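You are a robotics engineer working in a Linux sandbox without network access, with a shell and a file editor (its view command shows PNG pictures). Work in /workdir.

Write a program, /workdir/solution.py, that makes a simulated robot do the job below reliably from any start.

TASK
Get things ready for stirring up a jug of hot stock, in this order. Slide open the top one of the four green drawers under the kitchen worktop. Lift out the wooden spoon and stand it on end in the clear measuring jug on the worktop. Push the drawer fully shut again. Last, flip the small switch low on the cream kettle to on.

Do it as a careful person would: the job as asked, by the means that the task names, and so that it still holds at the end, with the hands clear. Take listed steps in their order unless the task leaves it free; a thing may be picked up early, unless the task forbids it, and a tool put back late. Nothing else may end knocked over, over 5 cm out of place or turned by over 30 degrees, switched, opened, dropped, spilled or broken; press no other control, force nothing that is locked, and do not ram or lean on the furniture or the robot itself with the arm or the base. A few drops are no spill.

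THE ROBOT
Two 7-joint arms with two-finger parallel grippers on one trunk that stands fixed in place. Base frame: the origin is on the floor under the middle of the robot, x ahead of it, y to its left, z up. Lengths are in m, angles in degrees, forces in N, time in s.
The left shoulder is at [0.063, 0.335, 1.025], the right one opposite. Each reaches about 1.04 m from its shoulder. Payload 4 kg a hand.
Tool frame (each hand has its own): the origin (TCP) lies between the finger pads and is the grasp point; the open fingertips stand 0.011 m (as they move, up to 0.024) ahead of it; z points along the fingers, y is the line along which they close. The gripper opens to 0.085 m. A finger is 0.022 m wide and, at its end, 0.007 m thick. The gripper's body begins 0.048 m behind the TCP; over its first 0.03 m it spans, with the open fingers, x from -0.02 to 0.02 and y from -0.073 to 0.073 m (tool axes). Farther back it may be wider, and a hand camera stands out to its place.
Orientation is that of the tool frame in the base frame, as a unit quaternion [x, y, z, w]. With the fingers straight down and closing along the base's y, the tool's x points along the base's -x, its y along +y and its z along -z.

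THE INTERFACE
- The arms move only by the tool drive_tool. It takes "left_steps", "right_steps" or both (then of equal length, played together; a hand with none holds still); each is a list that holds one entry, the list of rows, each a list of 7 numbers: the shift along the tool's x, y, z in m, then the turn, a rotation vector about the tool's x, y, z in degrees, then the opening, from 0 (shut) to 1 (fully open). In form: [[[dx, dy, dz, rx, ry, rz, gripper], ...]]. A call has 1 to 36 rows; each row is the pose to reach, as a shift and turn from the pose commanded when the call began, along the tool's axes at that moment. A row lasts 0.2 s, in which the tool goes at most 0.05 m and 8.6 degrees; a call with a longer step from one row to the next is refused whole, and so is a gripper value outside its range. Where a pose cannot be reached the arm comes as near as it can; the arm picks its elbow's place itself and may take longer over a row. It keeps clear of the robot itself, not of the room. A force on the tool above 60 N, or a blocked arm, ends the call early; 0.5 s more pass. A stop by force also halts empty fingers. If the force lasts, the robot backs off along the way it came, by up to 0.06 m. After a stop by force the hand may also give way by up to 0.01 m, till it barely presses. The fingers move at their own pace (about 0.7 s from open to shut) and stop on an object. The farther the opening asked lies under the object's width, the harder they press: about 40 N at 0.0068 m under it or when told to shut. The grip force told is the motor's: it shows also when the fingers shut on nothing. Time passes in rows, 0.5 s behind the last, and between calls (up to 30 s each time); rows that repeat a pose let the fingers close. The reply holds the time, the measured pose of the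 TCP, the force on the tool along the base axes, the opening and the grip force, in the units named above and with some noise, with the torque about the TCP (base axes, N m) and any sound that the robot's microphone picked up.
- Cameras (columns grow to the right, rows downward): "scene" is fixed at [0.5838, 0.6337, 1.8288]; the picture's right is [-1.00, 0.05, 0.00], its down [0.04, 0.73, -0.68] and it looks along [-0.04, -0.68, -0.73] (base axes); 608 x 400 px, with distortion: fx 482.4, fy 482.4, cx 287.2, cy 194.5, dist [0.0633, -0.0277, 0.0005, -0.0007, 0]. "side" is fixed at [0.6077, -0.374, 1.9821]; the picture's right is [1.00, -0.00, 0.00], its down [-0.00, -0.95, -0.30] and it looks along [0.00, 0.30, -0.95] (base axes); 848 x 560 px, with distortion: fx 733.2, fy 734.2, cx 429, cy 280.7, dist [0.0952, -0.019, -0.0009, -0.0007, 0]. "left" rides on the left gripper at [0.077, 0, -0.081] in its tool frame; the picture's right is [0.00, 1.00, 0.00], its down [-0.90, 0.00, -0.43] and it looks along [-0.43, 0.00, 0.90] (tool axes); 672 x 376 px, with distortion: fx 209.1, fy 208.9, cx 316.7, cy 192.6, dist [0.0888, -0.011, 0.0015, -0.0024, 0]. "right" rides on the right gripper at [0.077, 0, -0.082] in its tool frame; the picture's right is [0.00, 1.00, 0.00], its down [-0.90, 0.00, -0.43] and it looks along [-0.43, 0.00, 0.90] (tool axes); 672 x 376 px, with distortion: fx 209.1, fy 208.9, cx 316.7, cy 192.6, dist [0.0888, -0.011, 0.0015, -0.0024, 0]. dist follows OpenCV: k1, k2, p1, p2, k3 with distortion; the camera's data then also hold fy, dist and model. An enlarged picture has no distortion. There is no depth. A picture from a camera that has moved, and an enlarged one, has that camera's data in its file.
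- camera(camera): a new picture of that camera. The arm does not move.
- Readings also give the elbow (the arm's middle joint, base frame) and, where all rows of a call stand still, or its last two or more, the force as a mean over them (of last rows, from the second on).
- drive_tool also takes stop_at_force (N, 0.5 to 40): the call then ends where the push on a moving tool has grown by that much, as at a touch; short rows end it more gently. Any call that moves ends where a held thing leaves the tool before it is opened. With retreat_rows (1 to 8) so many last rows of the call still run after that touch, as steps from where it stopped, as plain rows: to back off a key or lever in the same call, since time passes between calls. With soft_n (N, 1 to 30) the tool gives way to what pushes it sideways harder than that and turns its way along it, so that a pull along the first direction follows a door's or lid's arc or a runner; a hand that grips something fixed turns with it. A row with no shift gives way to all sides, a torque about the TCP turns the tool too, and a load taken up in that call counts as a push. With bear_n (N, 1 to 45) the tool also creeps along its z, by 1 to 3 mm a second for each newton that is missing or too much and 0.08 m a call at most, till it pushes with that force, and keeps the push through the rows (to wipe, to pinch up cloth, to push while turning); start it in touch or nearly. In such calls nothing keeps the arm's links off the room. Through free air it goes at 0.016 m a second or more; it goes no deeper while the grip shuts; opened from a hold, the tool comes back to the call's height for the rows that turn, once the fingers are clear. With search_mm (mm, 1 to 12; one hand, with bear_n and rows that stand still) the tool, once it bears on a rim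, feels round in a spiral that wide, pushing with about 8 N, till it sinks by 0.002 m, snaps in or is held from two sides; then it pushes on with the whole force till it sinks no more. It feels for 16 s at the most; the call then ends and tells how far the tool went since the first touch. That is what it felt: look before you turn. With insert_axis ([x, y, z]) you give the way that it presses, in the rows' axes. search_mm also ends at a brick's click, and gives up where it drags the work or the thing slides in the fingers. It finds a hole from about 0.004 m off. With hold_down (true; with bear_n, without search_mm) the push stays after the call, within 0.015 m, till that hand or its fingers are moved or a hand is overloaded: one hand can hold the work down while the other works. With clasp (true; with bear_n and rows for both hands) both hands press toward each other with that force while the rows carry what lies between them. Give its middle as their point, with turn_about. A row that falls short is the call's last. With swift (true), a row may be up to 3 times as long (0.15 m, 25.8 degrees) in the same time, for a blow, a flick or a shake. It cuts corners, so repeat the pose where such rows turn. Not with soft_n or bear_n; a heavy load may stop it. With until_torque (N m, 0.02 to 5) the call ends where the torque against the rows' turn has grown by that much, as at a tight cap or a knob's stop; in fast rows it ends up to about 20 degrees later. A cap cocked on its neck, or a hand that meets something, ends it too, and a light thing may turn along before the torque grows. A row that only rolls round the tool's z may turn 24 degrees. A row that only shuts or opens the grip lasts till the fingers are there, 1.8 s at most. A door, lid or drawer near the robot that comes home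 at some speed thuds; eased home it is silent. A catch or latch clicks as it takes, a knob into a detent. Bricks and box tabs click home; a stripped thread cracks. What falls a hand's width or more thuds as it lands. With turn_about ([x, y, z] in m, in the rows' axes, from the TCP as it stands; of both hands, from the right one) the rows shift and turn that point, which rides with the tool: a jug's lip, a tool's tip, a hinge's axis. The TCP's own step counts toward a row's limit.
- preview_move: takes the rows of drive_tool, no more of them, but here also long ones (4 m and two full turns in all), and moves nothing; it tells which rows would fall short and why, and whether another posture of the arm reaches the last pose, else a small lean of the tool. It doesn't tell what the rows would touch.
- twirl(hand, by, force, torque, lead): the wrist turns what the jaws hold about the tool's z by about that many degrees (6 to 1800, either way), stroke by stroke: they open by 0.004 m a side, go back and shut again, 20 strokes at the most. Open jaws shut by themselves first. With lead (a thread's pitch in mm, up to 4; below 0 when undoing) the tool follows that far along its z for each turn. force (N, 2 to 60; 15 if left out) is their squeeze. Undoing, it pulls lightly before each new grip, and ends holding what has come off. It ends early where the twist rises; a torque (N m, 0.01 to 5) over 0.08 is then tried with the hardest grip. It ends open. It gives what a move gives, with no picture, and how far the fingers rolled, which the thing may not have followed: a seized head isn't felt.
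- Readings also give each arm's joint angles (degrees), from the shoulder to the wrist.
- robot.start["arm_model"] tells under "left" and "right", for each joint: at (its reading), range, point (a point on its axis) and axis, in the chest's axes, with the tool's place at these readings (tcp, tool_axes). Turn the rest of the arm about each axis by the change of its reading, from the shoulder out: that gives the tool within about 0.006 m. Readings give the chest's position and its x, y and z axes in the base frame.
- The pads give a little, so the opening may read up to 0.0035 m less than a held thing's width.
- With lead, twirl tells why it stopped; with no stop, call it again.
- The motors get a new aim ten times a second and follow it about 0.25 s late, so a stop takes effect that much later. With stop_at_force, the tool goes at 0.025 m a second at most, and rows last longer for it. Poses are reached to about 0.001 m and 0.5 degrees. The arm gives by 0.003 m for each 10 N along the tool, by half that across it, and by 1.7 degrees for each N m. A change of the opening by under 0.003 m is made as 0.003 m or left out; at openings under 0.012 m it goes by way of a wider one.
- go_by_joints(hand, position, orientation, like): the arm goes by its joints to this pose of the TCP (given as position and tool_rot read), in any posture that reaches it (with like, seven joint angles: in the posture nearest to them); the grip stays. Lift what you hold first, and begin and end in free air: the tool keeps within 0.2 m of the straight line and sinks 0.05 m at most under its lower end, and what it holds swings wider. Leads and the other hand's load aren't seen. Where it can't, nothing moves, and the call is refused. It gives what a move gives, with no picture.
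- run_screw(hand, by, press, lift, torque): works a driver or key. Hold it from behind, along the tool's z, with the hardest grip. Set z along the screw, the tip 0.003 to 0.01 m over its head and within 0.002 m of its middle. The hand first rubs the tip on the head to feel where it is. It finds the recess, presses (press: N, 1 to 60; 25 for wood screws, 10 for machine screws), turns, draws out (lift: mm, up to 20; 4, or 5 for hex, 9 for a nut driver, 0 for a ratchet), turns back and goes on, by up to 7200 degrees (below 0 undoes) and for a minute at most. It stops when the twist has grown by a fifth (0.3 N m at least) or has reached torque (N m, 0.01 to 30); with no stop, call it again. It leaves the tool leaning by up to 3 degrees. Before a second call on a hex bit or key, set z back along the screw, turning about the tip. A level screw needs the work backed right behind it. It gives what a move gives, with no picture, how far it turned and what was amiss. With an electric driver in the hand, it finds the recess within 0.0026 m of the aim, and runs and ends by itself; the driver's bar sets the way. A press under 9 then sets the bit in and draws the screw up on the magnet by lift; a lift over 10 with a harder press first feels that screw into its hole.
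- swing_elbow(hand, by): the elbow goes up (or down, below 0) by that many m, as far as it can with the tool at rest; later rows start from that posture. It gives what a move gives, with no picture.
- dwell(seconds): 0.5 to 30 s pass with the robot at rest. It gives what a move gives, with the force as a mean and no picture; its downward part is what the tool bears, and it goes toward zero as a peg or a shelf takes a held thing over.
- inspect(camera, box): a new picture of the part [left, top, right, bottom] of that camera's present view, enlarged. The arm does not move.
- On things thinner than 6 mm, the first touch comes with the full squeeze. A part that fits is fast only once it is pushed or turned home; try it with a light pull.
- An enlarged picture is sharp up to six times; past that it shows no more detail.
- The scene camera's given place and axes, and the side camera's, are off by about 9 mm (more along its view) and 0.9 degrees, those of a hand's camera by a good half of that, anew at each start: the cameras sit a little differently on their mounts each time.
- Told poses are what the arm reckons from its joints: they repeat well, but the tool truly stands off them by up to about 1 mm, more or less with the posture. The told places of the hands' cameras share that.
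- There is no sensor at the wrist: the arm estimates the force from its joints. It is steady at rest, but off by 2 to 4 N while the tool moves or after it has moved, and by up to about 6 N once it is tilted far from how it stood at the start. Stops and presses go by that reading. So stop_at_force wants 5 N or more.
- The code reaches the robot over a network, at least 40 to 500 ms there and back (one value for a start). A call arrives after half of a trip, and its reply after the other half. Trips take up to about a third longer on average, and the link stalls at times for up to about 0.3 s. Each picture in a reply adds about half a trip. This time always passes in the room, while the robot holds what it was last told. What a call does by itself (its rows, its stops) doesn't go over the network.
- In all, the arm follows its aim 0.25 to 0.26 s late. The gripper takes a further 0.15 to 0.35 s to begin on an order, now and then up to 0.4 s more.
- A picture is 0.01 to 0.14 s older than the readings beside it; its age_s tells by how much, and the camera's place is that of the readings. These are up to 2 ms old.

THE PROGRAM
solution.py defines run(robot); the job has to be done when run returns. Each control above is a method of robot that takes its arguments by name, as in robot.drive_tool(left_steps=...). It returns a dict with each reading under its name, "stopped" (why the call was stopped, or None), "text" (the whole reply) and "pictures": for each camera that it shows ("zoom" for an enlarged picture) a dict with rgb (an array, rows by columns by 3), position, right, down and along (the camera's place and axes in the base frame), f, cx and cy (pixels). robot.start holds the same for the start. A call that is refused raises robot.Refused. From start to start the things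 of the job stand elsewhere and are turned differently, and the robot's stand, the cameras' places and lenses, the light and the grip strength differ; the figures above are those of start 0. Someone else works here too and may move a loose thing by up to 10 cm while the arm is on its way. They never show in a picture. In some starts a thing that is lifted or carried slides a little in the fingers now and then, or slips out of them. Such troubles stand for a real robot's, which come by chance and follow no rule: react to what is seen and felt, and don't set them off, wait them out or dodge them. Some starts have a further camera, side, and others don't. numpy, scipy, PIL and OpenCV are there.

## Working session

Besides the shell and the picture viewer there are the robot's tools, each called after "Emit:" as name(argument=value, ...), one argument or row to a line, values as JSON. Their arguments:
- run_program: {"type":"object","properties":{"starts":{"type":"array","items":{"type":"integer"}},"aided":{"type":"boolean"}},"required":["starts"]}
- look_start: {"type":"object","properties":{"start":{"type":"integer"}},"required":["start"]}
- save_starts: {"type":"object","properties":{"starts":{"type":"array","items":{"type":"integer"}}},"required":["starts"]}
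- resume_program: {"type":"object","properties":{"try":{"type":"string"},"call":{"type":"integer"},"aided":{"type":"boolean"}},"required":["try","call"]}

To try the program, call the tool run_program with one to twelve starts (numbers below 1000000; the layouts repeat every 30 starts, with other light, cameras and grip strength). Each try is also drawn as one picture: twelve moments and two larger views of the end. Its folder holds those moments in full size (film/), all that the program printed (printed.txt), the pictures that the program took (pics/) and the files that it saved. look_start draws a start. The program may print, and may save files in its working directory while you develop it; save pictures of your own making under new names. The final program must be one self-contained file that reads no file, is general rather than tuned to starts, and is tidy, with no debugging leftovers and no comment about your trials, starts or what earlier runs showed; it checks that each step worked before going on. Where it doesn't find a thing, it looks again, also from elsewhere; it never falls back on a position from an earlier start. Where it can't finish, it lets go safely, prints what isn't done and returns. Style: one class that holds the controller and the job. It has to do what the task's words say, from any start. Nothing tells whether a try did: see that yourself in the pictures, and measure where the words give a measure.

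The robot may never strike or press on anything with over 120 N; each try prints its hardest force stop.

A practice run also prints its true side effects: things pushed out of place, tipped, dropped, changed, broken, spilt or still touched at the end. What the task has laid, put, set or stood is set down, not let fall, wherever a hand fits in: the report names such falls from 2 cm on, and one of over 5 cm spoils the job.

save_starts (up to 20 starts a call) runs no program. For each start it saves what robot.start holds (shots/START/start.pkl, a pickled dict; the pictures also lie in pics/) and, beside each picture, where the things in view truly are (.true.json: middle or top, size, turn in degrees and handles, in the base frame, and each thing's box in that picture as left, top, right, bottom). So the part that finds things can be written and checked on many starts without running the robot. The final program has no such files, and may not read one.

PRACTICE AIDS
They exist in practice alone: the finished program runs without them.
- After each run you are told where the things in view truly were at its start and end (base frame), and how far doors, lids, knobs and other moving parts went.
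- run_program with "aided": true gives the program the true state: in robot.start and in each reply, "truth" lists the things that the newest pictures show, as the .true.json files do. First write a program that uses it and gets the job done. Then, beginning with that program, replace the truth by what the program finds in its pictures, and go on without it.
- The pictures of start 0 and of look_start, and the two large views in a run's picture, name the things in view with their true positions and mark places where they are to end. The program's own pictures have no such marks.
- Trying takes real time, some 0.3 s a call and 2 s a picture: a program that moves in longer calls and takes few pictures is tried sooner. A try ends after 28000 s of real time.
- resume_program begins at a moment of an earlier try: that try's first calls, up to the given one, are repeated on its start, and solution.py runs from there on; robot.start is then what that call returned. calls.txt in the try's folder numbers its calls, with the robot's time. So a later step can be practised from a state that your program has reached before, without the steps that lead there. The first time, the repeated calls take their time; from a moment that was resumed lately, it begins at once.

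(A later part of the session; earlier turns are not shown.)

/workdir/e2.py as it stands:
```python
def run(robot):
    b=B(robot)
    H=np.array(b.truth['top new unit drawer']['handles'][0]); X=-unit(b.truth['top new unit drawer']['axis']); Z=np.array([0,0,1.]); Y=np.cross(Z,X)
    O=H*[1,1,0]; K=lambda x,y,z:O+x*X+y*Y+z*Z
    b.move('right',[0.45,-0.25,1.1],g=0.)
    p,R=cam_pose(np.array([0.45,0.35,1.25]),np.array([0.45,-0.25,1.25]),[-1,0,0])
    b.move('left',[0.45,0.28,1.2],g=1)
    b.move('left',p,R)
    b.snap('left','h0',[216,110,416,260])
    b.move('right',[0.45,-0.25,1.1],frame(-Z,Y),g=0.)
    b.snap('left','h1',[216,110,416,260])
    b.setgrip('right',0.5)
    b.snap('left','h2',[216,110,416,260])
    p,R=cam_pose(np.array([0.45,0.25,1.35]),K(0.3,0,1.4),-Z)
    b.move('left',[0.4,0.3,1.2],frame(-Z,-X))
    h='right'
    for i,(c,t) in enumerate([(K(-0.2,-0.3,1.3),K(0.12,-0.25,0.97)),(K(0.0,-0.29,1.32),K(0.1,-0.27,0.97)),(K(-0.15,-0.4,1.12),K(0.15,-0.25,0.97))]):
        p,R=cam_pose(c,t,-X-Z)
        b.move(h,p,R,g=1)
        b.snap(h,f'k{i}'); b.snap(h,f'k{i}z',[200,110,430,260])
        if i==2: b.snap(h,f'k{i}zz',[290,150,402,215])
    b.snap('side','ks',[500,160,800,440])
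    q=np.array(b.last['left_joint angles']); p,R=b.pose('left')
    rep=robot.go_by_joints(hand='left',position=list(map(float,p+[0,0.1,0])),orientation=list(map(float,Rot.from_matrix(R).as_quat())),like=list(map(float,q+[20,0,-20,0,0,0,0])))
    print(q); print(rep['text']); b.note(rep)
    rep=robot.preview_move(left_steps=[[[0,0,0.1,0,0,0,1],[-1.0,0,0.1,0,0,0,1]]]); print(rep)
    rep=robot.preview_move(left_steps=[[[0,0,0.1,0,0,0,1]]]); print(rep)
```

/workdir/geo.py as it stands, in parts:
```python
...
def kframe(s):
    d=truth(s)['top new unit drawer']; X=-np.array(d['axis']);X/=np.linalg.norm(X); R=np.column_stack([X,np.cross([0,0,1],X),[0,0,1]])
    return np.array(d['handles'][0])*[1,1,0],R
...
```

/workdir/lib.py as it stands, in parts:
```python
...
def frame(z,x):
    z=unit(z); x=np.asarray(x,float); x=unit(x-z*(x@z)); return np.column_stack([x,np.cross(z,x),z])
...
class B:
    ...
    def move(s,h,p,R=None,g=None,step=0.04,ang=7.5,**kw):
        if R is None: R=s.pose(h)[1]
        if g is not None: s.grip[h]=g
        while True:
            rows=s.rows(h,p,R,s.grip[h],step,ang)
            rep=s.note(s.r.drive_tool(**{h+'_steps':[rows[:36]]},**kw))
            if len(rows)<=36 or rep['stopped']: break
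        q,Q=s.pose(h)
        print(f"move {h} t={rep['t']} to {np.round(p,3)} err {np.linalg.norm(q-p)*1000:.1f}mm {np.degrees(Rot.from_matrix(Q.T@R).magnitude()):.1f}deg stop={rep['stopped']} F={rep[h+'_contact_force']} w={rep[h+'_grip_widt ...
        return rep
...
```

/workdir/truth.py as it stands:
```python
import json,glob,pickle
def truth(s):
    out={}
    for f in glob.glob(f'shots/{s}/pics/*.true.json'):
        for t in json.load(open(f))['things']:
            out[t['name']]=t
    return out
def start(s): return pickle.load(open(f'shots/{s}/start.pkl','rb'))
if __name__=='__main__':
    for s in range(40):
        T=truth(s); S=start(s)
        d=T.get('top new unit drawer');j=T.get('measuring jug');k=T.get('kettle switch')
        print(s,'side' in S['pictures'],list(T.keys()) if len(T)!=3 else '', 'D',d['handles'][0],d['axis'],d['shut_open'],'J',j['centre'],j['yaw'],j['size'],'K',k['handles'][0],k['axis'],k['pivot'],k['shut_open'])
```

View /workdir/v/a.png

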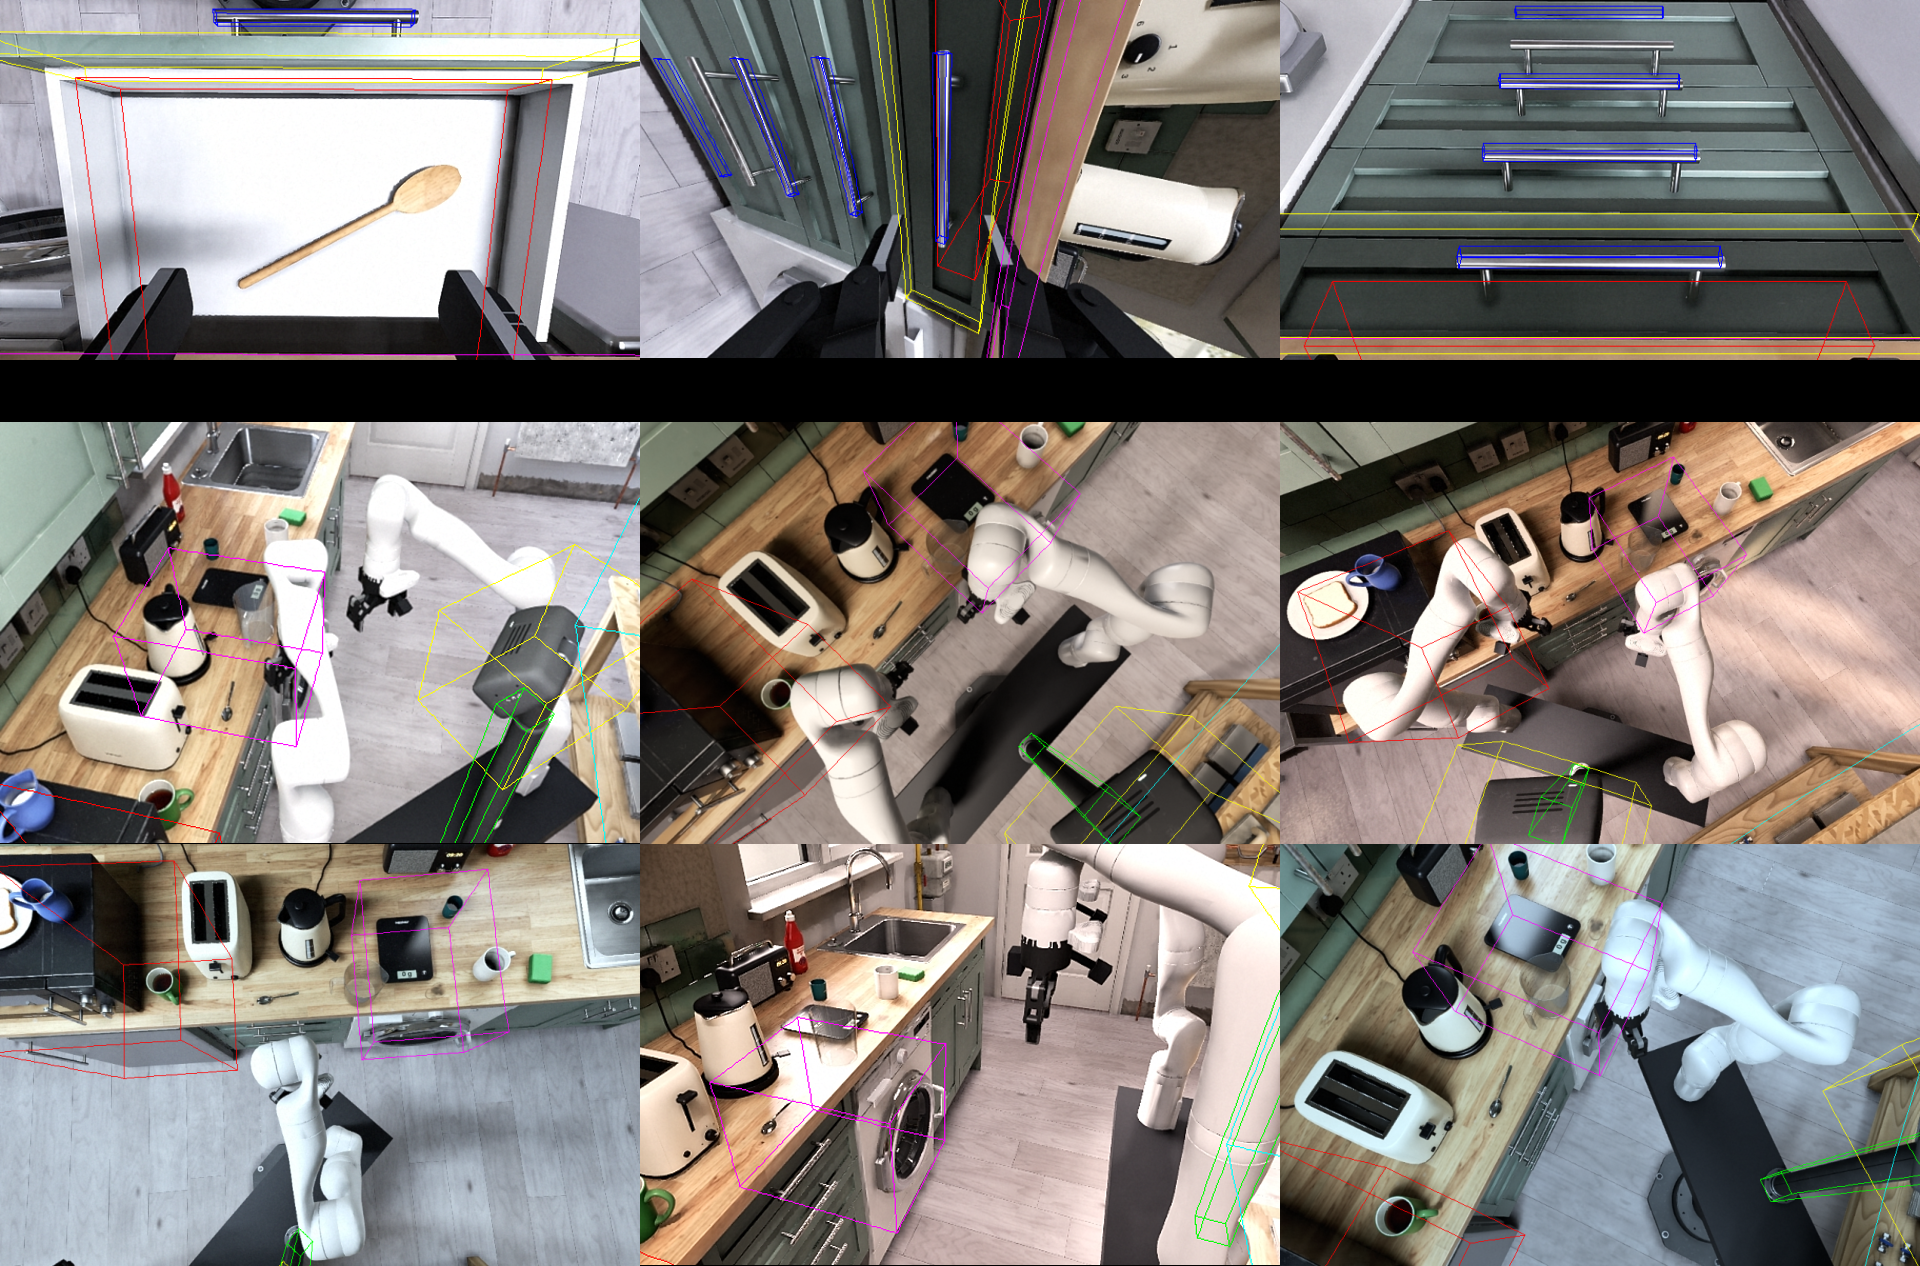

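```bash
cd /workdir; mkdir -p src; cat > src/0head.py <<'E'
"""Fetch the wooden spoon from the top drawer, stand it in the measuring jug,
shut the drawer and switch the kettle on.

The job is laid out in a kitchen frame that is found in the pictures: its origin
lies on the floor under the top drawer's handle, X points into the cabinets, Y
along them to the left and Z up. Lengths are in metres, angles in degrees.
"""
from itertools import product
from types import SimpleNamespace

import cv2
import numpy as np
from scipy import ndimage
from scipy.optimize import least_squares
from scipy.spatial.transform import Rotation

X, Y, Z = np.eye(3)
HANDS = ("left", "right")


class StockJob:
    """The controller of the two arms, the picture reading and the job."""

    # The furniture and the things of the job.
    WORKTOP = 0.91
    WORKTOP_EDGE = 0.007
    BAR_HEIGHT = 0.796
    BAR_LENGTH = 0.2
    DRAWER_FRONT = 0.03
    DRAWER_FLOOR = 0.759
    JUG_HEIGHT = 0.145
    JUG_RIM = 0.06
    JUG_FOOT = 0.047
    SPOON_LENGTH = 0.3

    # Keep-out boxes (low corner, high corner) in the kitchen frame.
    ROOM = np.array([
        [[0.007, -3.0, 0.87], [0.7, 1.2, 0.91]],     # worktop
        [[0.03, -3.0, 0.0], [0.7, 1.2, 0.87]],       # cabinets
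        [[-0.06, -3.0, 0.0], [0.1, 1.2, 0.66]],      # lower handles and doors
        [[-0.06, 0.31, 0.0], [0.1, 1.2, 0.86]],      # appliance to the left
        [[-0.02, -3.0, 0.0], [0.1, -0.31, 0.86]],    # appliance to the right
        [[0.11, 0.04, 0.9], [0.7, 0.42, 1.11]],      # things left of the kettle
        [[0.03, 0.24, 0.9], [0.2, 0.42, 1.01]],
        [[-0.01, 0.41, 0.9], [0.7, 1.2, 1.19]],
        [[0.13, 0.44, 0.9], [0.7, 0.7, 1.29]],
        [[0.04, -3.0, 0.9], [0.7, -0.63, 1.02]],     # things right of the jug
        [[0.3, -3.0, 0.9], [0.7, -0.5, 1.2]],
        [[0.58, -3.0, 0.0], [0.9, 1.2, 2.5]],        # wall
        [[0.25, -0.9, 1.38], [0.7, 1.2, 2.5]],       # wall cupboards
        [[-2.5, -3.0, 0.0], [-1.15, 1.2, 1.05]],     # bench across the aisle
    ])
    # The robot's shelf, mast and head in its base frame.
    TRUNK = np.array([
        [[-0.10, -0.46, 0.69], [0.17, 0.46, 0.74]],
        [[-0.08, -0.03, 0.0], [-0.02, 0.03, 1.42]],
        [[-0.13, -0.10, 1.40], [0.04, 0.10, 1.62]],
    ])
    # The hand behind its fingers as balls (x, y, z, radius) in the tool frame.
    PALM = np.array([
        [0, 0, -0.075, 0.034], [0, 0, -0.115, 0.042], [0, 0, -0.16, 0.043],
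        [0, 0, -0.21, 0.043], [0, 0, -0.26, 0.047], [0.082, 0, -0.09, 0.024],
        [-0.046, 0, -0.095, 0.024], [0.055, 0.024, -0.145, 0.027],
        [0.055, -0.024, -0.145, 0.027],
    ])
    # The arm as balls: (from joint, to joint, share of the way, radius).
    LINKS = np.array(
        [[0, 1, -0.5, 0.05], [0, 1, 0.2, 0.055], [0, 1, 1.0, 0.075]]
        + [[1, 3, k / 6, 0.06] for k in range(1, 6)] + [[1, 3, 1.0, 0.07]]
        + [[3, 5, k / 5, 0.052] for k in range(1, 5)] + [[3, 5, 1.0, 0.06]])
    FULL_OPENING = 0.085
    CAMERA_PLACE = np.array([0.077, 0.0, -0.081])
    CAMERA_PITCH = 25.5

    def __init__(self, robot):
        self.robot = robot
        self.readings = dict(robot.start)
        self.random = np.random.default_rng(1)
        self.origin, self.heading = np.zeros(3), np.eye(3)
        self.grips = {hand: 1.0 for hand in HANDS}
        self.loads = {hand: np.zeros((0, 4)) for hand in HANDS}
        self.things = {}
        self.drawer = 0.0
        chest = np.array(robot.start["chest position"])
        self.arms = {}
        for hand in HANDS:
            model = robot.start["arm_model"][hand]
            axes = self.unit(model["axis"])
            self.arms[hand] = SimpleNamespace(
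                at=np.array(model["at"]), limits=np.array(model["range"]).T, axes=axes,
                skews=np.array([np.cross(np.eye(3), axis) for axis in axes]),
                points=np.array(model["point"]) + chest, tcp=np.array(model["tcp"]) + chest,
                tool=np.array(model["tool_axes"]).T)

    # ------------------------------------------------------------ geometry

    @staticmethod
    def unit(vector):
        vector = np.asarray(vector, float)
        return vector / np.linalg.norm(vector, axis=-1, keepdims=True)

    @staticmethod
    def turn(axis, degrees):
        return Rotation.from_rotvec(np.asarray(axis) * degrees, degrees=True).as_matrix()

    @staticmethod
    def direction(azimuth, elevation=0.0):
        a, e = np.radians([azimuth, elevation])
        return np.array([np.cos(a) * np.cos(e), np.sin(a) * np.cos(e), np.sin(e)])

    def tool_frame(self, fingers, closing):
        """The tool's axes for fingers that point and close along these lines."""
        z = self.unit(fingers)
        x = self.unit(np.cross(closing, z))
        return np.column_stack([x, np.cross(z, x), z])

    def viewing_pose(self, eye, target, roll):
        """The tool pose that puts the hand's camera at eye, looking at target."""
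        along = self.unit(target - eye)
        side = self.turn(along, roll) @ self.unit(np.cross(Z + 0.01 * X, along))
        axes = self.tool_frame(along, side) @ self.turn(Y, self.CAMERA_PITCH)
        return eye - axes @ self.CAMERA_PLACE, axes

    @staticmethod
    def between(start, end, share):
        """The pose (or stack of poses) that far along the straight way."""
        swing = Rotation.from_matrix(end[1] @ np.swapaxes(start[1], -1, -2)).as_rotvec()
        return (start[0] + (end[0] - start[0]) * share,
                Rotation.from_rotvec(swing * share).as_matrix() @ start[1])

    @staticmethod
    def steps_between(start, end, shift, angle):
        swing = Rotation.from_matrix(end[1] @ np.swapaxes(start[1], -1, -2)).magnitude()
        way = np.linalg.norm(end[0] - start[0], axis=-1)
        return max(1, int(np.ceil(max(np.max(way) / shift, np.degrees(np.max(swing)) / angle))))

    @staticmethod
    def rod(start, end, radius):
        """A rod as a row of balls."""
        count = int(np.linalg.norm(end - start) / max(radius, 0.015)) + 2
        return np.column_stack([np.linspace(start, end, count), np.full(count, radius)])

    @staticmethod
    def box_distance(points, boxes):
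        """Signed distance from each point to the nearest of the boxes."""
        x, y, z = np.moveaxis(points, -1, 0).astype(np.float32)
        nearest = np.inf
        for low, high in np.asarray(boxes, np.float32):
            a, b, c = (np.maximum(lo - v, v - hi) for v, lo, hi in zip((x, y, z), low, high))
            outside = np.sqrt(np.maximum(a, 0) ** 2 + np.maximum(b, 0) ** 2 + np.maximum(c, 0) ** 2)
            nearest = np.minimum(nearest, outside + np.minimum(np.maximum(a, np.maximum(b, c)), 0))
        return nearest

    @staticmethod
    def ball_distance(points, balls):
        """Distance from each point to the nearest of the balls."""
        squares = ((points ** 2).sum(-1)[..., None] + (balls[..., :3] ** 2).sum(-1)[..., None, :]
                   - 2 * points @ np.swapaxes(balls[..., :3], -1, -2))
        return (np.sqrt(np.maximum(squares, 0)) - balls[..., None, :, 3]).min(-1)

    def to_base(self, points):
        return points @ self.heading.T + self.origin

    def from_base(self, points):
        return (np.asarray(points) - self.origin) @ self.heading

    def shift_frame(self, offset, yaw):
        """Move the kitchen frame by an offset and a turn given in that frame."""
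        self.origin = self.to_base(np.array([offset[0], offset[1], 0.0]))
        self.heading = self.heading @ self.turn(Z, yaw)

    # ------------------------------------------------------------ readings

    def call(self, control, **arguments):
        reply = getattr(self.robot, control)(**arguments)
        self.readings.update(reply)
        return reply

    def pose(self, hand):
        axes = Rotation.from_quat(self.readings[hand + "_tool_rot"]).as_matrix()
        return self.from_base(self.readings[hand + "_position"]), self.heading.T @ axes

    def joints(self, hand):
        return np.array(self.readings[hand + "_joint angles"], float)

    def width(self, hand):
        return self.readings[hand + "_grip_width"]

    def force(self, hand):
        return np.array(self.readings[hand + "_contact_force"]) @ self.heading

    @staticmethod
    def other(hand):
        return HANDS[1 - HANDS.index(hand)]

E
cat > src/1plan.py <<'E'
    # ---------------------------------------------------------- kinematics

    def chain(self, hand, postures):
        """Tool poses, joint places and joint axes for a stack of postures."""
        arm = self.arms[hand]
        angles = np.radians(postures - arm.at)
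        axes = np.broadcast_to(self.heading.T, (len(postures), 3, 3))
        place = np.broadcast_to(self.from_base(arm.points[0]), (len(postures), 3))
        places, lines = [], []
        for j, reach in enumerate(np.diff(np.vstack([arm.points, arm.tcp]), axis=0)):
            places.append(place)
            lines.append(axes @ arm.axes[j])
            angle, skew = angles[:, j, None, None], arm.skews[j]
            axes = axes @ (np.eye(3) + np.sin(angle) * skew + (1 - np.cos(angle)) * (skew @ skew))
            place = place + axes @ reach
        return place, axes @ arm.tool, np.stack(places, 1), np.stack(lines, 1)

    def solve(self, hand, postures, goals, rounds):
        """Bring postures to their goal poses by least joint motion, as the arm does."""
        for remaining in range(rounds, -1, -1):
            tcp, axes, places, lines = self.chain(hand, postures)
            swing = np.cross(axes, goals[1], axis=1).sum(2) / 2
            facing = (axes * goals[1]).sum((1, 2)) > 1
            swing[~facing] /= np.linalg.norm(swing[~facing], axis=1, keepdims=True) + 1e-9
            error = np.hstack([goals[0] - tcp, swing])
            if not remaining:
                return postures, np.abs(error * [1, 1, 1, 0.2, 0.2, 0.2]).max(1) < 0.002
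            jacobian = np.concatenate([np.cross(lines, tcp[:, None] - places), lines], 2)
            damping = 1e-4 + 0.03 * (error ** 2).sum(1)[:, None, None]
            system = jacobian.transpose(0, 2, 1) @ jacobian + damping * np.eye(6)
            step = np.degrees(jacobian @ np.linalg.solve(system, error[..., None]))[..., 0]
            postures = np.clip(postures + step, *self.arms[hand].limits)

    # ----------------------------------------------------------- clearance

    def hand_balls(self, width, tips=True):
        half = width / 2
        finger = [[0, 0.048 + 0.2 * half, -0.062, 0.018], [0, 0.022 + 0.7 * half, -0.04, 0.015]]
        if tips:
            finger += [[0, half + 0.006, -0.018, 0.012], [0, half + 0.002, 0.0, 0.011],
                       [0, half + 0.002, 0.013, 0.011]]
        return np.vstack([self.PALM, finger, np.array(finger) * [1, -1, 1, 1]])

    def arm_balls(self, places):
        first, second, share, radius = self.LINKS.T
        start, end = places[:, first.astype(int)], places[:, second.astype(int)]
        centres = start + (end - start) * share[:, None]
        return np.dstack([centres, np.broadcast_to(radius, centres.shape[:2])])

    @staticmethod
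    def placed(balls, tcp, axes):
        centres = tcp[:, None] + balls[:, :3] @ axes.transpose(0, 2, 1)
        return np.dstack([centres, np.broadcast_to(balls[:, 3], centres.shape[:2])])

    def robot_balls(self, hand):
        """One arm, its hand and its load as they stand now."""
        tcp, axes, places, _ = self.chain(hand, self.joints(hand)[None])
        carried = np.vstack([self.hand_balls(self.width(hand)), self.loads[hand]])
        return np.vstack([self.arm_balls(places)[0], self.placed(carried, tcp, axes)[0]])

    def drawer_boxes(self, opened):
        boxes = np.array([
            [[-0.007, -0.1, 0.79], [0.03, 0.1, 0.802]],      # handle
            [[0.03, -0.3, 0.705], [0.048, 0.3, 0.85]],       # front
            [[0.048, -0.25, 0.72], [0.064, 0.25, 0.83]],
            [[0.048, -0.25, 0.72], [0.55, -0.232, 0.83]],    # sides
            [[0.048, 0.232, 0.72], [0.55, 0.25, 0.83]],
            [[0.048, -0.25, 0.72], [0.55, 0.25, self.DRAWER_FLOOR]],
        ])
        return boxes - opened * X

    def room_distance(self, points, opened, ignore=()):
        """Distance from points to the furniture and the things on it."""
        distance = self.box_distance(points, np.vstack([self.ROOM, self.drawer_boxes(opened)]))
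        for name, balls in self.things.items():
            if name not in ignore:
                distance = np.minimum(distance, self.ball_distance(points, balls))
        return distance

    def clearance(self, hand, postures, carried, opened, ignore=()):
        """How far each posture stays outside the safety margins, in metres."""
        tcp, axes, places, _ = self.chain(hand, postures)
        arm, tool = self.arm_balls(places), self.placed(carried, tcp, axes)
        balls = np.concatenate([arm[:, 3:], tool], 1)
        points, radii = balls[..., :3], balls[..., 3]
        margins = np.r_[np.full(arm.shape[1] - 3, 0.015), np.full(len(carried), 0.004)]
        gaps = np.minimum(self.room_distance(points, opened, ignore) - margins,
                          self.box_distance(self.to_base(points), self.TRUNK) - 0.02)
        gaps = np.minimum(gaps, self.ball_distance(points, self.robot_balls(self.other(hand))) - 0.03)
        far = np.concatenate([arm[:, -1:], tool], 1)
        own = self.ball_distance(far[..., :3], arm[:, :7]) - far[..., 3] - 0.015
        return np.minimum((gaps - radii).min(1), own.min(1))

    # ------------------------------------------------------------ planning

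    @staticmethod
    def option(hand, poses, cost=0.0, **details):
        return SimpleNamespace(hand=hand, poses=poses, cost=cost, **details)

    def rank(self, options, width, opened=None, touching=None, ignore=(), load=None, seeds=14):
        """Find postures in which the options' tool paths are clear; best first.

        opened gives the drawer's place at each pose of the path. From the pose
        numbered touching on, the fingertips and the load may meet things.
        """
        ranked = []
        for hand in HANDS:
            mine = [option for option in options if option.hand == hand]
            if not mine:
                continue
            count = len(mine[0].poses)
            drawer = np.broadcast_to(self.drawer if opened is None else opened, count)
            free = np.vstack([self.hand_balls(width), self.loads[hand] if load is None else load])
            shapes = [free if touching is None or k < touching else self.hand_balls(width, False)
                      for k in range(count)]
            path = [(np.array([o.poses[k][0] for o in mine]), np.array([o.poses[k][1] for o in mine]))
                    for k in range(count)]
            usable = np.ones(len(mine), bool)
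            shoulder = self.from_base(self.arms[hand].points[1])
            for pose, shape, place in zip(path, shapes, drawer):
                balls = self.placed(shape, *pose)
                usable &= (self.room_distance(balls[..., :3], place, ignore) - shape[:, 3]).min(1) > 0.004
                reach = np.linalg.norm(pose[0] - 0.31 * pose[1][:, :, 2] - shoulder, axis=1)
                usable &= (0.24 < reach) & (reach < 0.732)
            owner = np.repeat(np.flatnonzero(usable), seeds)
            if not len(owner):
                continue
            low, high = self.arms[hand].limits
            postures = self.random.uniform(low * 0.8, high * 0.8, (len(owner), 7))
            postures[:, 3] = 80
            postures[::seeds] = self.joints(hand)
            postures[1::seeds] = self.joints(hand) + self.random.normal(0, 25, (usable.sum(), 7))
            first, gap, slack = None, np.full(len(owner), np.inf), np.full(len(owner), np.inf)
            for k in range(count):
                before = max(k - 1, 0)
                steps = self.steps_between(path[before], path[k], 0.03, 10)
                for share in np.arange(1, steps + 1) / steps:
                    goal = self.between(path[before], path[k], share)
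                    moved, reached = self.solve(hand, postures, (goal[0][owner], goal[1][owner]),
                                                3 if k else 18)
                    if k:
                        reached &= np.abs(moved - postures).max(1) < 30
                    else:
                        first = moved
                    bent = np.minimum(moved[:, 3] - 8, np.minimum(moved - low, high - moved).min(1))
                    slack = np.minimum(slack, bent)
                    alive = reached & (slack > 4)
                    if alive.any():
                        place = drawer[before] + (drawer[k] - drawer[before]) * share
                        gap[alive] = np.minimum(gap[alive], self.clearance(
                            hand, moved[alive], shapes[k], place, ignore))
                    alive &= gap > 0
                    owner, postures, first, gap, slack = (
                        values[alive] for values in (owner, moved, first, gap, slack))
                    if not len(owner):
                        break
                if not len(owner):
                    break
            travel = np.abs(first - self.joints(hand)) @ [1, 1, 1, 1, 0.6, 0.6, 0.4]
            costs = travel / 150 - np.minimum(gap, 0.03) * 60 - np.minimum(slack, 20) / 10
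            ranked += [SimpleNamespace(**vars(mine[index]), posture=posture, total=cost + mine[index].cost)
                       for index, posture, cost in zip(owner, first, costs)]
        return sorted(ranked, key=lambda choice: choice.total)

    def route(self, hand, goal):
        """Postures that lead from the present one to the goal through free air."""
        start = self.joints(hand)
        carried = np.vstack([self.hand_balls(self.width(hand)), self.loads[hand]])
        ends = np.array([start, goal])
        tight = np.minimum(self.clearance(hand, ends, carried, self.drawer), 0.012) - 0.001

        def passable(postures):
            """A tight start or goal may be left the way that widens the gap."""
            away = np.abs(postures[:, None] - ends).max(2)
            needed = np.minimum((tight + np.maximum(away - 4, 0) * 0.001).min(1), 0.012)
            return self.clearance(hand, postures, carried, self.drawer) > needed

        def clear(source, targets):
            """Whether the straight ways from one posture to others are free."""
            result = np.ones(len(targets), bool)
            steps = int(np.abs(targets - source).max() / 3) + 2
            shares = np.linspace(0, 1, steps)[1:]
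            for batch in (shares[::-7], shares):
                ways = source + (targets[result, None] - source) * batch[:, None]
                result[result] = passable(ways.reshape(-1, 7)).reshape(len(ways), -1).all(1)
                if not result.any():
                    break
            return result

        if clear(start, goal[None])[0]:
            return [goal]
        low, high = self.arms[hand].limits
        for spread in (15, 30, 45, 60):
            vias = start + (goal - start) * self.random.uniform(0, 1, (250, 1))
            vias = np.clip(vias + self.random.normal(0, spread, vias.shape), low + 12, high - 12)
            vias = vias[passable(vias)]
            if not len(vias):
                continue
            length = np.linalg.norm(vias - start, axis=1) + np.linalg.norm(vias - goal, axis=1)
            vias = vias[np.argsort(length)[:100]]
            outward, inward = vias[clear(start, vias)], vias[clear(goal, vias)]
            for via in outward:
                if (inward == via).all(1).any():
                    return [via, goal]
            for via in outward[:12] if len(inward) else ():
                linked = clear(via, inward[:12])
                if linked.any():
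                    return [via, inward[:12][linked][0], goal]
        return None

    # -------------------------------------------------------------- motion

    def drive(self, hand, poses, step=0.035, **conditions):
        """Move the tool straight through poses; tell why it stopped early, if it did."""
        trail = [self.pose(hand)]
        for pose in poses:
            last = trail[-1]
            steps = self.steps_between(last, pose, step, 6.5)
            trail += [self.between(last, pose, k / steps) for k in range(1, steps + 1)]
        for begin in range(0, len(trail) - 1, 36):
            place, axes = trail[begin]
            rows = [[*((p - place) @ axes).tolist(),
                     *Rotation.from_matrix(axes.T @ a).as_rotvec(degrees=True).tolist(), self.grips[hand]]
                    for p, a in trail[begin + 1:begin + 37]]
            stopped = self.call("drive_tool", **{hand + "_steps": [rows]}, **conditions)["stopped"]
            if stopped:
                return stopped
        return None

    def shift(self, hand, offset, **conditions):
        place, axes = self.pose(hand)
        return self.drive(hand, [(place + offset, axes)], **conditions)

    def set_grip(self, hand, width):
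        if abs(width / self.FULL_OPENING - self.grips[hand]) > 0.01:
            self.grips[hand] = float(width / self.FULL_OPENING)
            self.call("drive_tool", **{hand + "_steps": [[[0, 0, 0, 0, 0, 0, self.grips[hand]]] * 2]})

    def hop(self, hand, pose, posture):
        self.call("go_by_joints", hand=hand, position=self.to_base(pose[0]).tolist(),
                  orientation=Rotation.from_matrix(self.heading @ pose[1]).as_quat().tolist(),
                  like=posture.tolist())
        return not self.readings["stopped"] and np.abs(self.joints(hand) - posture).max() < 15

    def travel(self, choice):
        """Take the arm to the first pose of a ranked choice, in its posture."""
        hand = choice.hand
        way = self.route(hand, choice.posture)
        if way is None:
            return False
        for end in way:
            start = self.joints(hand)
            hops = int((np.abs(end - start) / [40, 40, 50, 40, 70, 50, 100]).max()) + 1
            for k in range(1, hops + 1):
                posture = start + (end - start) * k / hops
                tcp, axes, _, _ = self.chain(hand, posture[None])
                pose = choice.poses[0] if end is way[-1] and k == hops else (tcp[0], axes[0])
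                try:
                    if not self.hop(hand, pose, posture):
                        return False
                except self.robot.Refused:
                    return False
        return np.linalg.norm(self.pose(hand)[0] - choice.poses[0][0]) < 0.008

    def take_up(self, options, width, **conditions):
        """Go to the start of the best option that can be reached, and return it."""
        for seeds in (12, 30):
            tried = []
            for choice in self.rank(options, width, seeds=seeds, **conditions):
                if any(np.abs(choice.posture - posture).max() < 25 for posture in tried):
                    continue
                if not len(self.loads[choice.hand]):
                    self.set_grip(choice.hand, width)
                if self.travel(choice):
                    return choice
                tried.append(choice.posture)
                if len(tried) == 4:
                    break
        return None

E
cat > dev.py <<'E'
"""offline helpers: build class from src, fake robot"""
import glob,numpy as np,types,time
from scipy.spatial.transform import Rotation
from truth import truth,start
from geo import kframe
def source(): return ''.join(open(f).read() for f in sorted(glob.glob('src/[0-9]*.py')))
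def load():
    m=types.ModuleType('sol'); open('/tmp/sol_src.py','w').write(source()); exec(compile(source(),'/tmp/sol_src.py','exec'),m.__dict__); return m
class Fake:
    class Refused(Exception): pass
    def __init__(s,n): s.start=start(n)
def job(n,m=None,true=True):
    m=m or load(); j=m.StockJob(Fake(n))
    if true: j.origin,j.heading=kframe(n)
    return j
def setq(j,h,q):
    tcp,ax,_,_=j.chain(h,np.array(q)[None]); j.readings[h+'_joint angles']=list(q); j.readings[h+'_position']=j.to_base(tcp[0]); j.readings[h+'_tool_rot']=Rotation.from_matrix(j.heading@ax[0]).as_quat()
def stands():
    seen={}
    for s in range(30): seen.setdefault(tuple(truth(s)['top new unit drawer']['handles'][0]),s)
    return list(seen.values())
E
python3 - <<'E'
from dev import *
m=load();X,Y,Z=np.eye(3)
for s in stands():
    j=job(s,m)
    # drawer limit
    ys=np.linspace(-.3,.3,61); dm=0
    for d in np.arange(0,.476,.005):
        P=np.column_stack([np.full(61,.03-d),ys,np.full(61,.72)])
        if j.box_distance(j.to_base(P),j.TRUNK).min()<0.012: break
        dm=d
    c=[j.clearance(h,j.joints(h)[None],j.hand_balls(.085),0)[0] for h in m.HANDS]
    print(s,'robot in K',np.round(j.from_base(np.zeros(3))[:2],2),'yaw',round(np.degrees(np.arctan2(j.heading[0,1],j.heading[0,0]))),'dmax %.3f'%dm,'clear',np.round(c,3),'shoulders',[np.round(j.from_base(j.arms[h].points[1])[:2],2).tolist() for h in m.HANDS])
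E
```

```text
0 robot in K [-0.73 -0.1 ] yaw 0 dmax 0.475 clear [0.125 0.125] shoulders [[-0.67, 0.24], [-0.67, -0.43]]
1 robot in K [-0.58  0.35] yaw -45 dmax 0.405 clear [0.026 0.132] shoulders [[-0.3, 0.55], [-0.77, 0.07]]
2 robot in K [-0.68  0.  ] yaw 45 dmax 0.250 clear [0.119 0.036] shoulders [[-0.87, 0.28], [-0.41, -0.19]]
3 robot in K [-0.48 -0.04] yaw 0 dmax 0.325 clear [0.104 0.104] shoulders [[-0.42, 0.29], [-0.42, -0.38]]
5 robot in K [-0.48  0.26] yaw -45 dmax 0.205 clear [0.111 0.11 ] shoulders [[-0.2, 0.44], [-0.67, -0.03]]
6 robot in K [-0.78 -0.14] yaw 0 dmax 0.475 clear [0.129 0.129] shoulders [[-0.72, 0.19], [-0.72, -0.48]]
7 robot in K [-0.68 -0.14] yaw 0 dmax 0.475 clear [0.128 0.124] shoulders [[-0.62, 0.19], [-0.62, -0.48]]
9 robot in K [-0.63 -0.1 ] yaw 45 dmax 0.200 clear [0.021 0.034] shoulders [[-0.82, 0.18], [-0.36, -0.29]]
10 robot in K [-0.63 -0.1 ] yaw 0 dmax 0.475 clear [0.132 0.137] shoulders [[-0.57, 0.24], [-0.57, -0.43]]
11 robot in K [-0.68  0.  ] yaw 0 dmax 0.475 clear [0.097 0.097] shoulders [[-0.62, 0.34], [-0.62, -0.33]]
14 robot in K [-0.68 -0.1 ] yaw 0 dmax 0.475 clear [0.069 0.069] shoulders [[-0.62, 0.24], [-0.62, -0.43]]
15 robot in K [-0.68 -0.04] yaw 0 dmax 0.475 clear [0.104 0.104] shoulders [[-0.62, 0.29], [-0.62, -0.38]]
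17 robot in K [-0.83 -0.2 ] yaw 0 dmax 0.475 clear [0.089 0.089] shoulders [[-0.77, 0.14], [-0.77, -0.53]]
19 robot in K [-0.68 -0.24] yaw 0 dmax 0.475 clear [0.085 0.085] shoulders [[-0.62, 0.09], [-0.62, -0.58]]
23 robot in K [-0.73  0.  ] yaw 0 dmax 0.475 clear [0.123 0.128] shoulders [[-0.67, 0.34], [-0.67, -0.33]]
24 robot in K [-0.58 -0.55] yaw 45 dmax 0.475 clear [0.126 0.123] shoulders [[-0.77, -0.26], [-0.3, -0.73]]
25 robot in K [-0.63 -0.2 ] yaw 0 dmax 0.475 clear [0.098 0.098] shoulders [[-0.57, 0.14], [-0.57, -0.53]]
26 robot in K [-0.58 -0.14] yaw 0 dmax 0.425 clear [0.111 0.111] shoulders [[-0.52, 0.19], [-0.52, -0.48]]
27 robot in K [-0.68 -0.05] yaw 45 dmax 0.250 clear [0.116 0.016] shoulders [[-0.87, 0.23], [-0.41, -0.24]]
29 robot in K [-0.53  0.21] yaw -45 dmax 0.205 clear [0.069 0.069] shoulders [[-0.25, 0.4], [-0.72, -0.08]]
```

```bash
cd /workdir
cat > t_open.py <<'E'
from dev import *
from itertools import product
m=load();X,Y,Z=np.eye(3)
def bar_pose(j,opened,along,pitch,yaw,flip):
    closing=j.direction(0,90-pitch); ahead=j.direction(0,-pitch)
    return np.array([-opened,along,j.BAR_HEIGHT]),j.tool_frame(j.turn(closing,yaw)@ahead,flip*closing)
for s in stands():
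    j=job(s,m)
    ys=np.linspace(-.3,.3,61); dm=0
    for d in np.arange(0,.36,.005):
        P=np.column_stack([np.full(61,.03-d),ys,np.full(61,.72)])
        if j.box_distance(j.to_base(P),j.TRUNK).min()<0.012: break
        dm=d
    t=time.time()
    res=[]
    for hand in m.HANDS:
        j=job(s,m)
        o=j.other(hand); q=j.joints(o); j.robot_balls=lambda h:np.array([[9,9,9,.1]])
        opts=[]
        for pitch,end,yaw,flip in product((15,30),(0,25),(-40,-20,0,20,40),(1,-1)):
            g=bar_pose(j,0,0,pitch,yaw,flip)
            opts.append(j.option(hand,[(g[0]-0.08*g[1][:,2],g[1]),g,bar_pose(j,0.07,0,pitch,yaw,flip),bar_pose(j,dm,0,pitch+end,yaw,flip)],abs(yaw)/40+end/25,tag=(pitch,end,yaw,flip)))
        r=j.rank(opts,0.03,opened=[0,0,0.07,dm],touching=1)
        res.append((hand,len(r),[(c.tag,round(c.total,1)) for c in r[:1]],np.round(r[0].posture).tolist() if r else ''))
    print(s,round(dm,3),res,'%.1fs'%(time.time()-t))
E
python3 t_open.py | sed 's/np.float64//g'
```

```text
0 0.355 [('left', 36, [((15, 0, 20, 1), (-1.1))], [59.0, 68.0, 15.0, 95.0, 98.0, 58.0, 111.0]), ('right', 71, [((15, 0, -20, -1), (-1.5))], [64.0, 79.0, 8.0, 55.0, 79.0, 70.0, 144.0])] 0.2s
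1 0.355 [('left', 55, [((15, 25, 0, -1), (-0.4))], [49.0, 70.0, -6.0, 80.0, 80.0, 85.0, -61.0]), ('right', 44, [((15, 0, 20, -1), (0.3))], [19.0, 66.0, 2.0, 99.0, -129.0, 67.0, 71.0])] 0.2s
2 0.25 [('left', 59, [((15, 0, 0, -1), (-0.8))], [62.0, 74.0, -23.0, 75.0, -33.0, -57.0, 127.0]), ('right', 39, [((15, 0, -20, -1), (0.4))], [14.0, 72.0, -28.0, 125.0, 88.0, 102.0, 81.0])] 0.1s
3 0.325 [('left', 0, [], ''), ('right', 8, [((30, 25, -20, -1), (0.5))], [76.0, 58.0, -3.0, 91.0, 68.0, 74.0, 132.0])] 0.1s
5 0.205 [('left', 76, [((15, 0, 0, 1), (-2.0))], [78.0, 67.0, 19.0, 97.0, 54.0, 69.0, 114.0]), ('right', 66, [((15, 0, -40, -1), (0.2))], [81.0, 69.0, 1.0, 97.0, 100.0, 75.0, 114.0])] 0.2s
6 0.355 [('left', 39, [((15, 0, 20, 1), (-0.8))], [57.0, 69.0, 25.0, 95.0, 104.0, 49.0, 105.0]), ('right', 63, [((15, 0, 0, -1), (-2.0))], [54.0, 73.0, 0.0, 71.0, 111.0, 57.0, 125.0])] 0.2s
7 0.355 [('left', 22, [((15, 0, 40, 1), (-0.1))], [60.0, 73.0, 12.0, 80.0, 73.0, 73.0, 130.0]), ('right', 62, [((15, 0, 0, -1), (-1.1))], [55.0, 70.0, -12.0, 84.0, -65.0, -73.0, -60.0])] 0.2s
9 0.2 [('left', 95, [((15, 0, -20, 1), (-1.1))], [-106.0, -75.0, -139.0, 97.0, 13.0, -70.0, -138.0]), ('right', 52, [((15, 0, 0, 1), (-0.5))], [31.0, 70.0, -23.0, 131.0, 93.0, 98.0, -108.0])] 0.1s
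10 0.355 [('left', 12, [((15, 0, 40, 1), (-0.2))], [62.0, 73.0, 4.0, 76.0, 72.0, 83.0, 130.0]), ('right', 34, [((30, 0, -20, -1), (-1.0))], [64.0, 66.0, -3.0, 67.0, 72.0, 72.0, 151.0])] 0.2s
11 0.355 [('left', 42, [((15, 0, 20, -1), (-0.9))], [56.0, 70.0, -8.0, 83.0, -84.0, -79.0, 124.0]), ('right', 28, [((30, 0, -20, -1), (-0.9))], [58.0, 60.0, 2.0, 84.0, 79.0, 60.0, 142.0])] 0.2s
14 0.355 [('left', 16, [((30, 0, 20, 1), (-0.5))], [59.0, 56.0, 14.0, 100.0, 87.0, 48.0, 130.0]), ('right', 54, [((15, 0, -20, -1), (-1.1))], [66.0, 76.0, 3.0, 62.0, 81.0, 74.0, 139.0])] 0.2s
15 0.355 [('left', 30, [((30, 0, 20, 1), (-0.6))], [60.0, 58.0, 11.0, 92.0, 80.0, 52.0, 138.0]), ('right', 54, [((30, 0, -20, -1), (-0.9))], [60.0, 64.0, 1.0, 73.0, 75.0, 64.0, 150.0])] 0.2s
17 0.355 [('left', 69, [((15, 0, 40, 1), (-0.3))], [40.0, 78.0, 4.0, 61.0, 87.0, 72.0, 142.0]), ('right', 66, [((15, 0, 0, -1), (-1.6))], [53.0, 80.0, 1.0, 50.0, 102.0, 52.0, 141.0])] 0.2s
19 0.355 [('left', 10, [((15, 0, 40, 1), (0.3))], [44.0, 69.0, -2.0, 96.0, 92.0, 80.0, 115.0]), ('right', 43, [((30, 0, 0, -1), (-1.1))], [62.0, 68.0, -5.0, 59.0, 82.0, 55.0, 153.0])] 0.1s
23 0.355 [('left', 66, [((15, 0, 0, -1), (-1.1))], [53.0, 65.0, 7.0, 104.0, -53.0, -63.0, 96.0]), ('right', 52, [((15, 0, 0, 1), (-1.1))], [51.0, 65.0, 5.0, 105.0, -51.0, -65.0, 95.0])] 0.2s
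24 0.355 [('left', 87, [((15, 0, 0, -1), (-1.1))], [-11.0, 73.0, -34.0, 96.0, 40.0, -43.0, 107.0]), ('right', 73, [((30, 0, 20, -1), (-0.8))], [66.0, 71.0, 42.0, 71.0, 41.0, 33.0, 148.0])] 0.2s
25 0.355 [('left', 4, [((30, 0, 40, 1), (0.3))], [48.0, 61.0, -4.0, 95.0, 78.0, 75.0, 135.0]), ('right', 37, [((30, 0, 0, -1), (-0.4))], [50.0, 66.0, -31.0, 77.0, -75.0, -72.0, -39.0])] 0.2s
26 0.355 [('left', 0, [], ''), ('right', 22, [((15, 25, -20, -1), (-0.1))], [76.0, 77.0, 2.0, 58.0, 75.0, 82.0, 140.0])] 0.1s
27 0.25 [('left', 74, [((15, 0, 0, -1), (-1.1))], [76.0, 70.0, 11.0, 82.0, -33.0, -45.0, 96.0]), ('right', 43, [((30, 0, -20, 1), (0.4))], [22.0, 52.0, -13.0, 119.0, 80.0, 74.0, -71.0])] 0.1s
29 0.205 [('left', 99, [((15, 0, 0, 1), (-1.9))], [67.0, 64.0, 7.0, 110.0, 68.0, 72.0, 99.0]), ('right', 108, [((15, 0, -20, 1), (-0.4))], [68.0, 66.0, -8.0, 108.0, -49.0, -76.0, 105.0])] 0.2s
```

```bash
cd /workdir; python3 - <<'E'
s=open('src/1plan.py').read()
s=s.replace('''    def clearance(self, hand, postures, carried, opened, ignore=()):''','''    def clearance(self, hand, postures, carried, opened, ignore=()):''')
s=s.replace('''        gaps = np.minimum(gaps, self.ball_distance(points, self.robot_balls(self.other(hand))) - 0.03)
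''','''        if self.other(hand) not in ignore:
            gaps = np.minimum(gaps, self.ball_distance(points, self.robot_balls(self.other(hand))) - 0.03)
''')
i=s.index('    def take_up(')
s=s[:i]+'''    def travel_to_best(self, options, width, **conditions):
        """Go to the start of the best of one hand's options, and return it."""
        for seeds in (14, 40):
            tried = []
            for choice in self.rank(options, width, seeds=seeds, **conditions):
                if any(np.abs(choice.posture - posture).max() < 25 for posture in tried):
                    continue
                if not len(self.loads[choice.hand]):
                    self.set_grip(choice.hand, width)
                self.parked.discard(choice.hand)
                if self.travel(choice):
                    return choice
                tried.append(choice.posture)
                if len(tried) == 4:
                    break
        return None

    def park(self, hand):
        """Fold an empty arm away from the drawer and the jug."""
        if hand in self.parked or len(self.loads[hand]):
            return
        shoulder = self.from_base(self.arms[hand].points[1])
        work = np.array([[0, -0.3], [0, 0.2], [-0.3, 0], self.from_base([0.3, 0, 0])[:2]])
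        options = []
        for azimuth, height, roll in product(range(0, 360, 20), (1.15, 1.3), (0, 90, 180, 270)):
            place = shoulder * [1, 1, 0] + 0.33 * self.direction(azimuth) + height * Z
            nearness = 0.62 - min(0.62, np.linalg.norm(work - place[:2], axis=1).min())
            axes = self.tool_frame(-Z, self.direction(azimuth + roll))
            options.append(self.option(hand, [(place, axes)], 12 * nearness))
        if self.travel_to_best(options, self.width(hand)):
            self.parked.add(hand)

    def take_up(self, options, width, ignore=(), **conditions):
        """Pick the hand with the best option, clear the other away and go there."""
        best = {}
        for choice in self.rank(options, width, ignore=(*ignore, *HANDS), **conditions):
            best.setdefault(choice.hand, choice.total + (choice.hand in self.parked))
        for hand in sorted(HANDS, key=lambda hand: best.get(hand, np.inf)):
            mine = [option for option in options if option.hand == hand]
            if mine and (hand in best or self.rank(mine, width, ignore=(*ignore, *HANDS), seeds=40,
                                                   **conditions)):
                self.park(self.other(hand))
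                choice = self.travel_to_best(mine, width, ignore=ignore, **conditions)
                if choice:
                    return choice
        return None

'''
open('src/1plan.py','w').write(s)
s=open('src/0head.py').read()
s=s.replace("        self.things = {}\n","        self.parked = set()\n        self.things = {}\n")
open('src/0head.py','w').write(s)
E
cat > dbg.py <<'E'

import pickle, time
class Dev(StockJob):
    """debug wrapper"""
    def __init__(self, robot):
        super().__init__(robot); self.truth={}; self.n=0; self.note(robot.start)
    def note(self,rep):
        for t in rep.get('truth') or []: self.truth[t['name']]=t
    def true_frame(self):
        d=self.truth['top new unit drawer']; x=-self.unit(d['axis'])
        return (np.array(d['handles'][0])+x*d['now'])*[1,1,0],np.column_stack([x,np.cross(Z,x),Z])
    def call(self,control,**a):
        try: rep=super().call(control,**a)
        except self.robot.Refused as e:
            print('  REFUSED',control,str(e)[:200]); raise
        self.note(rep); self.n+=1
        h=a.get('hand') or ('left' if 'left_steps' in a else 'right' if 'right_steps' in a else None)
        if h and control!='preview_move':
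            extra={k:v for k,v in a.items() if k in('stop_at_force','soft_n','bear_n')}
            snd=[l for l in rep['text'].split('\n') if not l.startswith(('t:','left','right','chest'))]
            dq=np.abs(self.joints(h)-a['like']).max().round() if 'like' in a else ''
            print(f"  #{self.n} t={rep['t']} {control[:5]} {h[0]} p={np.round(self.pose(h)[0],3)} F={np.round(self.force(h),1)} w={self.width(h)} q={np.round(self.joints(h)).astype(int).tolist()} {dq} {extra or ''} {rep['stopped'] or ''} {snd or ''}")
        for name,pic in (rep.get('pictures') or {}).items():
            ok,jpg=cv2.imencode('.png',pic['rgb'])
            pickle.dump({'pic':{k:v for k,v in pic.items() if k!='rgb'},'png':jpg,'camera':a.get('camera'),'box':a.get('box'),'truth':rep.get('truth'),'origin':self.origin,'heading':self.heading,'drawer':self.drawer,'stage':getattr(self,'stage',''),
                'read':{k:v for k,v in self.readings.items() if k not in('text','truth','arm_model','pictures')}},open(f'p{self.n:03d}.pkl','wb'))
        return rep
E
cat > e3.py <<'E'
    def bar_pose(self,opened,along,pitch,yaw,flip):
        closing=self.direction(0,90-pitch); ahead=self.direction(0,-pitch)
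        return np.array([-opened,along,self.BAR_HEIGHT]),self.tool_frame(self.turn(closing,yaw)@ahead,flip*closing)
    def survey(j):
        j.origin,j.heading=j.true_frame()
        j.things['kettle']=j.rod(np.array([.252,-.128,.95]),np.array([.252,-.128,1.08]),.085)
        j.things['jug']=j.rod(np.array([.067,-.29,.95]),np.array([.067,-.29,1.02]),.08)
        ys=np.linspace(-.3,.3,61); dm=0
        for d in np.arange(0,.33,.005):
            P=np.column_stack([np.full(61,.03-d),ys,np.full(61,.72)])
            if j.box_distance(j.to_base(P),j.TRUNK).min()<0.012: break
            dm=d
        opts=[]
        for hand,az,el,roll in product(HANDS,(-30,0,30),(20,35),range(0,360,45)):
            t=np.array([0,0,.72]); opts.append(j.option(hand,[j.viewing_pose(t-0.38*j.direction(az,-el),t,roll)],abs(az)/60))
        c=j.take_up(opts,.085); j.stage='front'
        j.call('camera',camera=c.hand); j.call('inspect',camera=c.hand,box=[176,82,456,302])
        opts=[]
        for hand,pitch,end,yaw,flip in product(HANDS,(15,30),(0,25),(-40,-20,0,20,40),(1,-1)):
            g=j.bar_pose(0,0,pitch,yaw,flip);e=j.bar_pose(dm,0,pitch+end,yaw,flip)
            opts.append(j.option(hand,[(g[0]-0.08*g[1][:,2],g[1]),g,j.bar_pose(0.07,0,pitch,yaw,flip),e,(e[0]-0.04*e[1][:,2],e[1])],abs(yaw)/40+end/25,tag=(pitch,end,yaw,flip)))
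        c=j.take_up(opts,0.04,opened=[0,0,0.07,dm,dm],touching=1); h=c.hand; print(c.tag,c.total)
        j.stage='pregrip'; j.call('inspect',camera=h,box=[116,40,516,300])
        j.drive(h,c.poses[1:2],stop_at_force=10); j.set_grip(h,0)
        j.drive(h,c.poses[2:4],step=0.02); j.drawer=dm
        j.set_grip(h,0.04); j.drive(h,c.poses[4:])
        opts=[]
        for hand,az,el,roll in product(HANDS,(-60,0,60),(55,75),range(0,360,45)):
            t=np.array([0.05-dm/2,0,.76]); opts.append(j.option(hand,[j.viewing_pose(t-0.42*j.direction(az,-el),t,roll)],abs(az)/60))
        c=j.take_up(opts,.085); j.stage='inside'
        j.call('inspect',camera=c.hand,box=[136,72,496,312])
        t=j.truth.get('wooden spoon')
        if t: print('SPOON dm',round(dm,3),np.round(j.from_base(t['centre'])+dm*X,3),round(t['yaw']-np.degrees(np.arctan2(j.heading[1,0],j.heading[0,0]))),np.round(j.from_base(t['handles'][0])+dm*X,3),t['size'])
def run(robot): Dev(robot).survey()
E
cat src/[0-9]*.py dbg.py e3.py > solution.py
```

```text
(no output)
```

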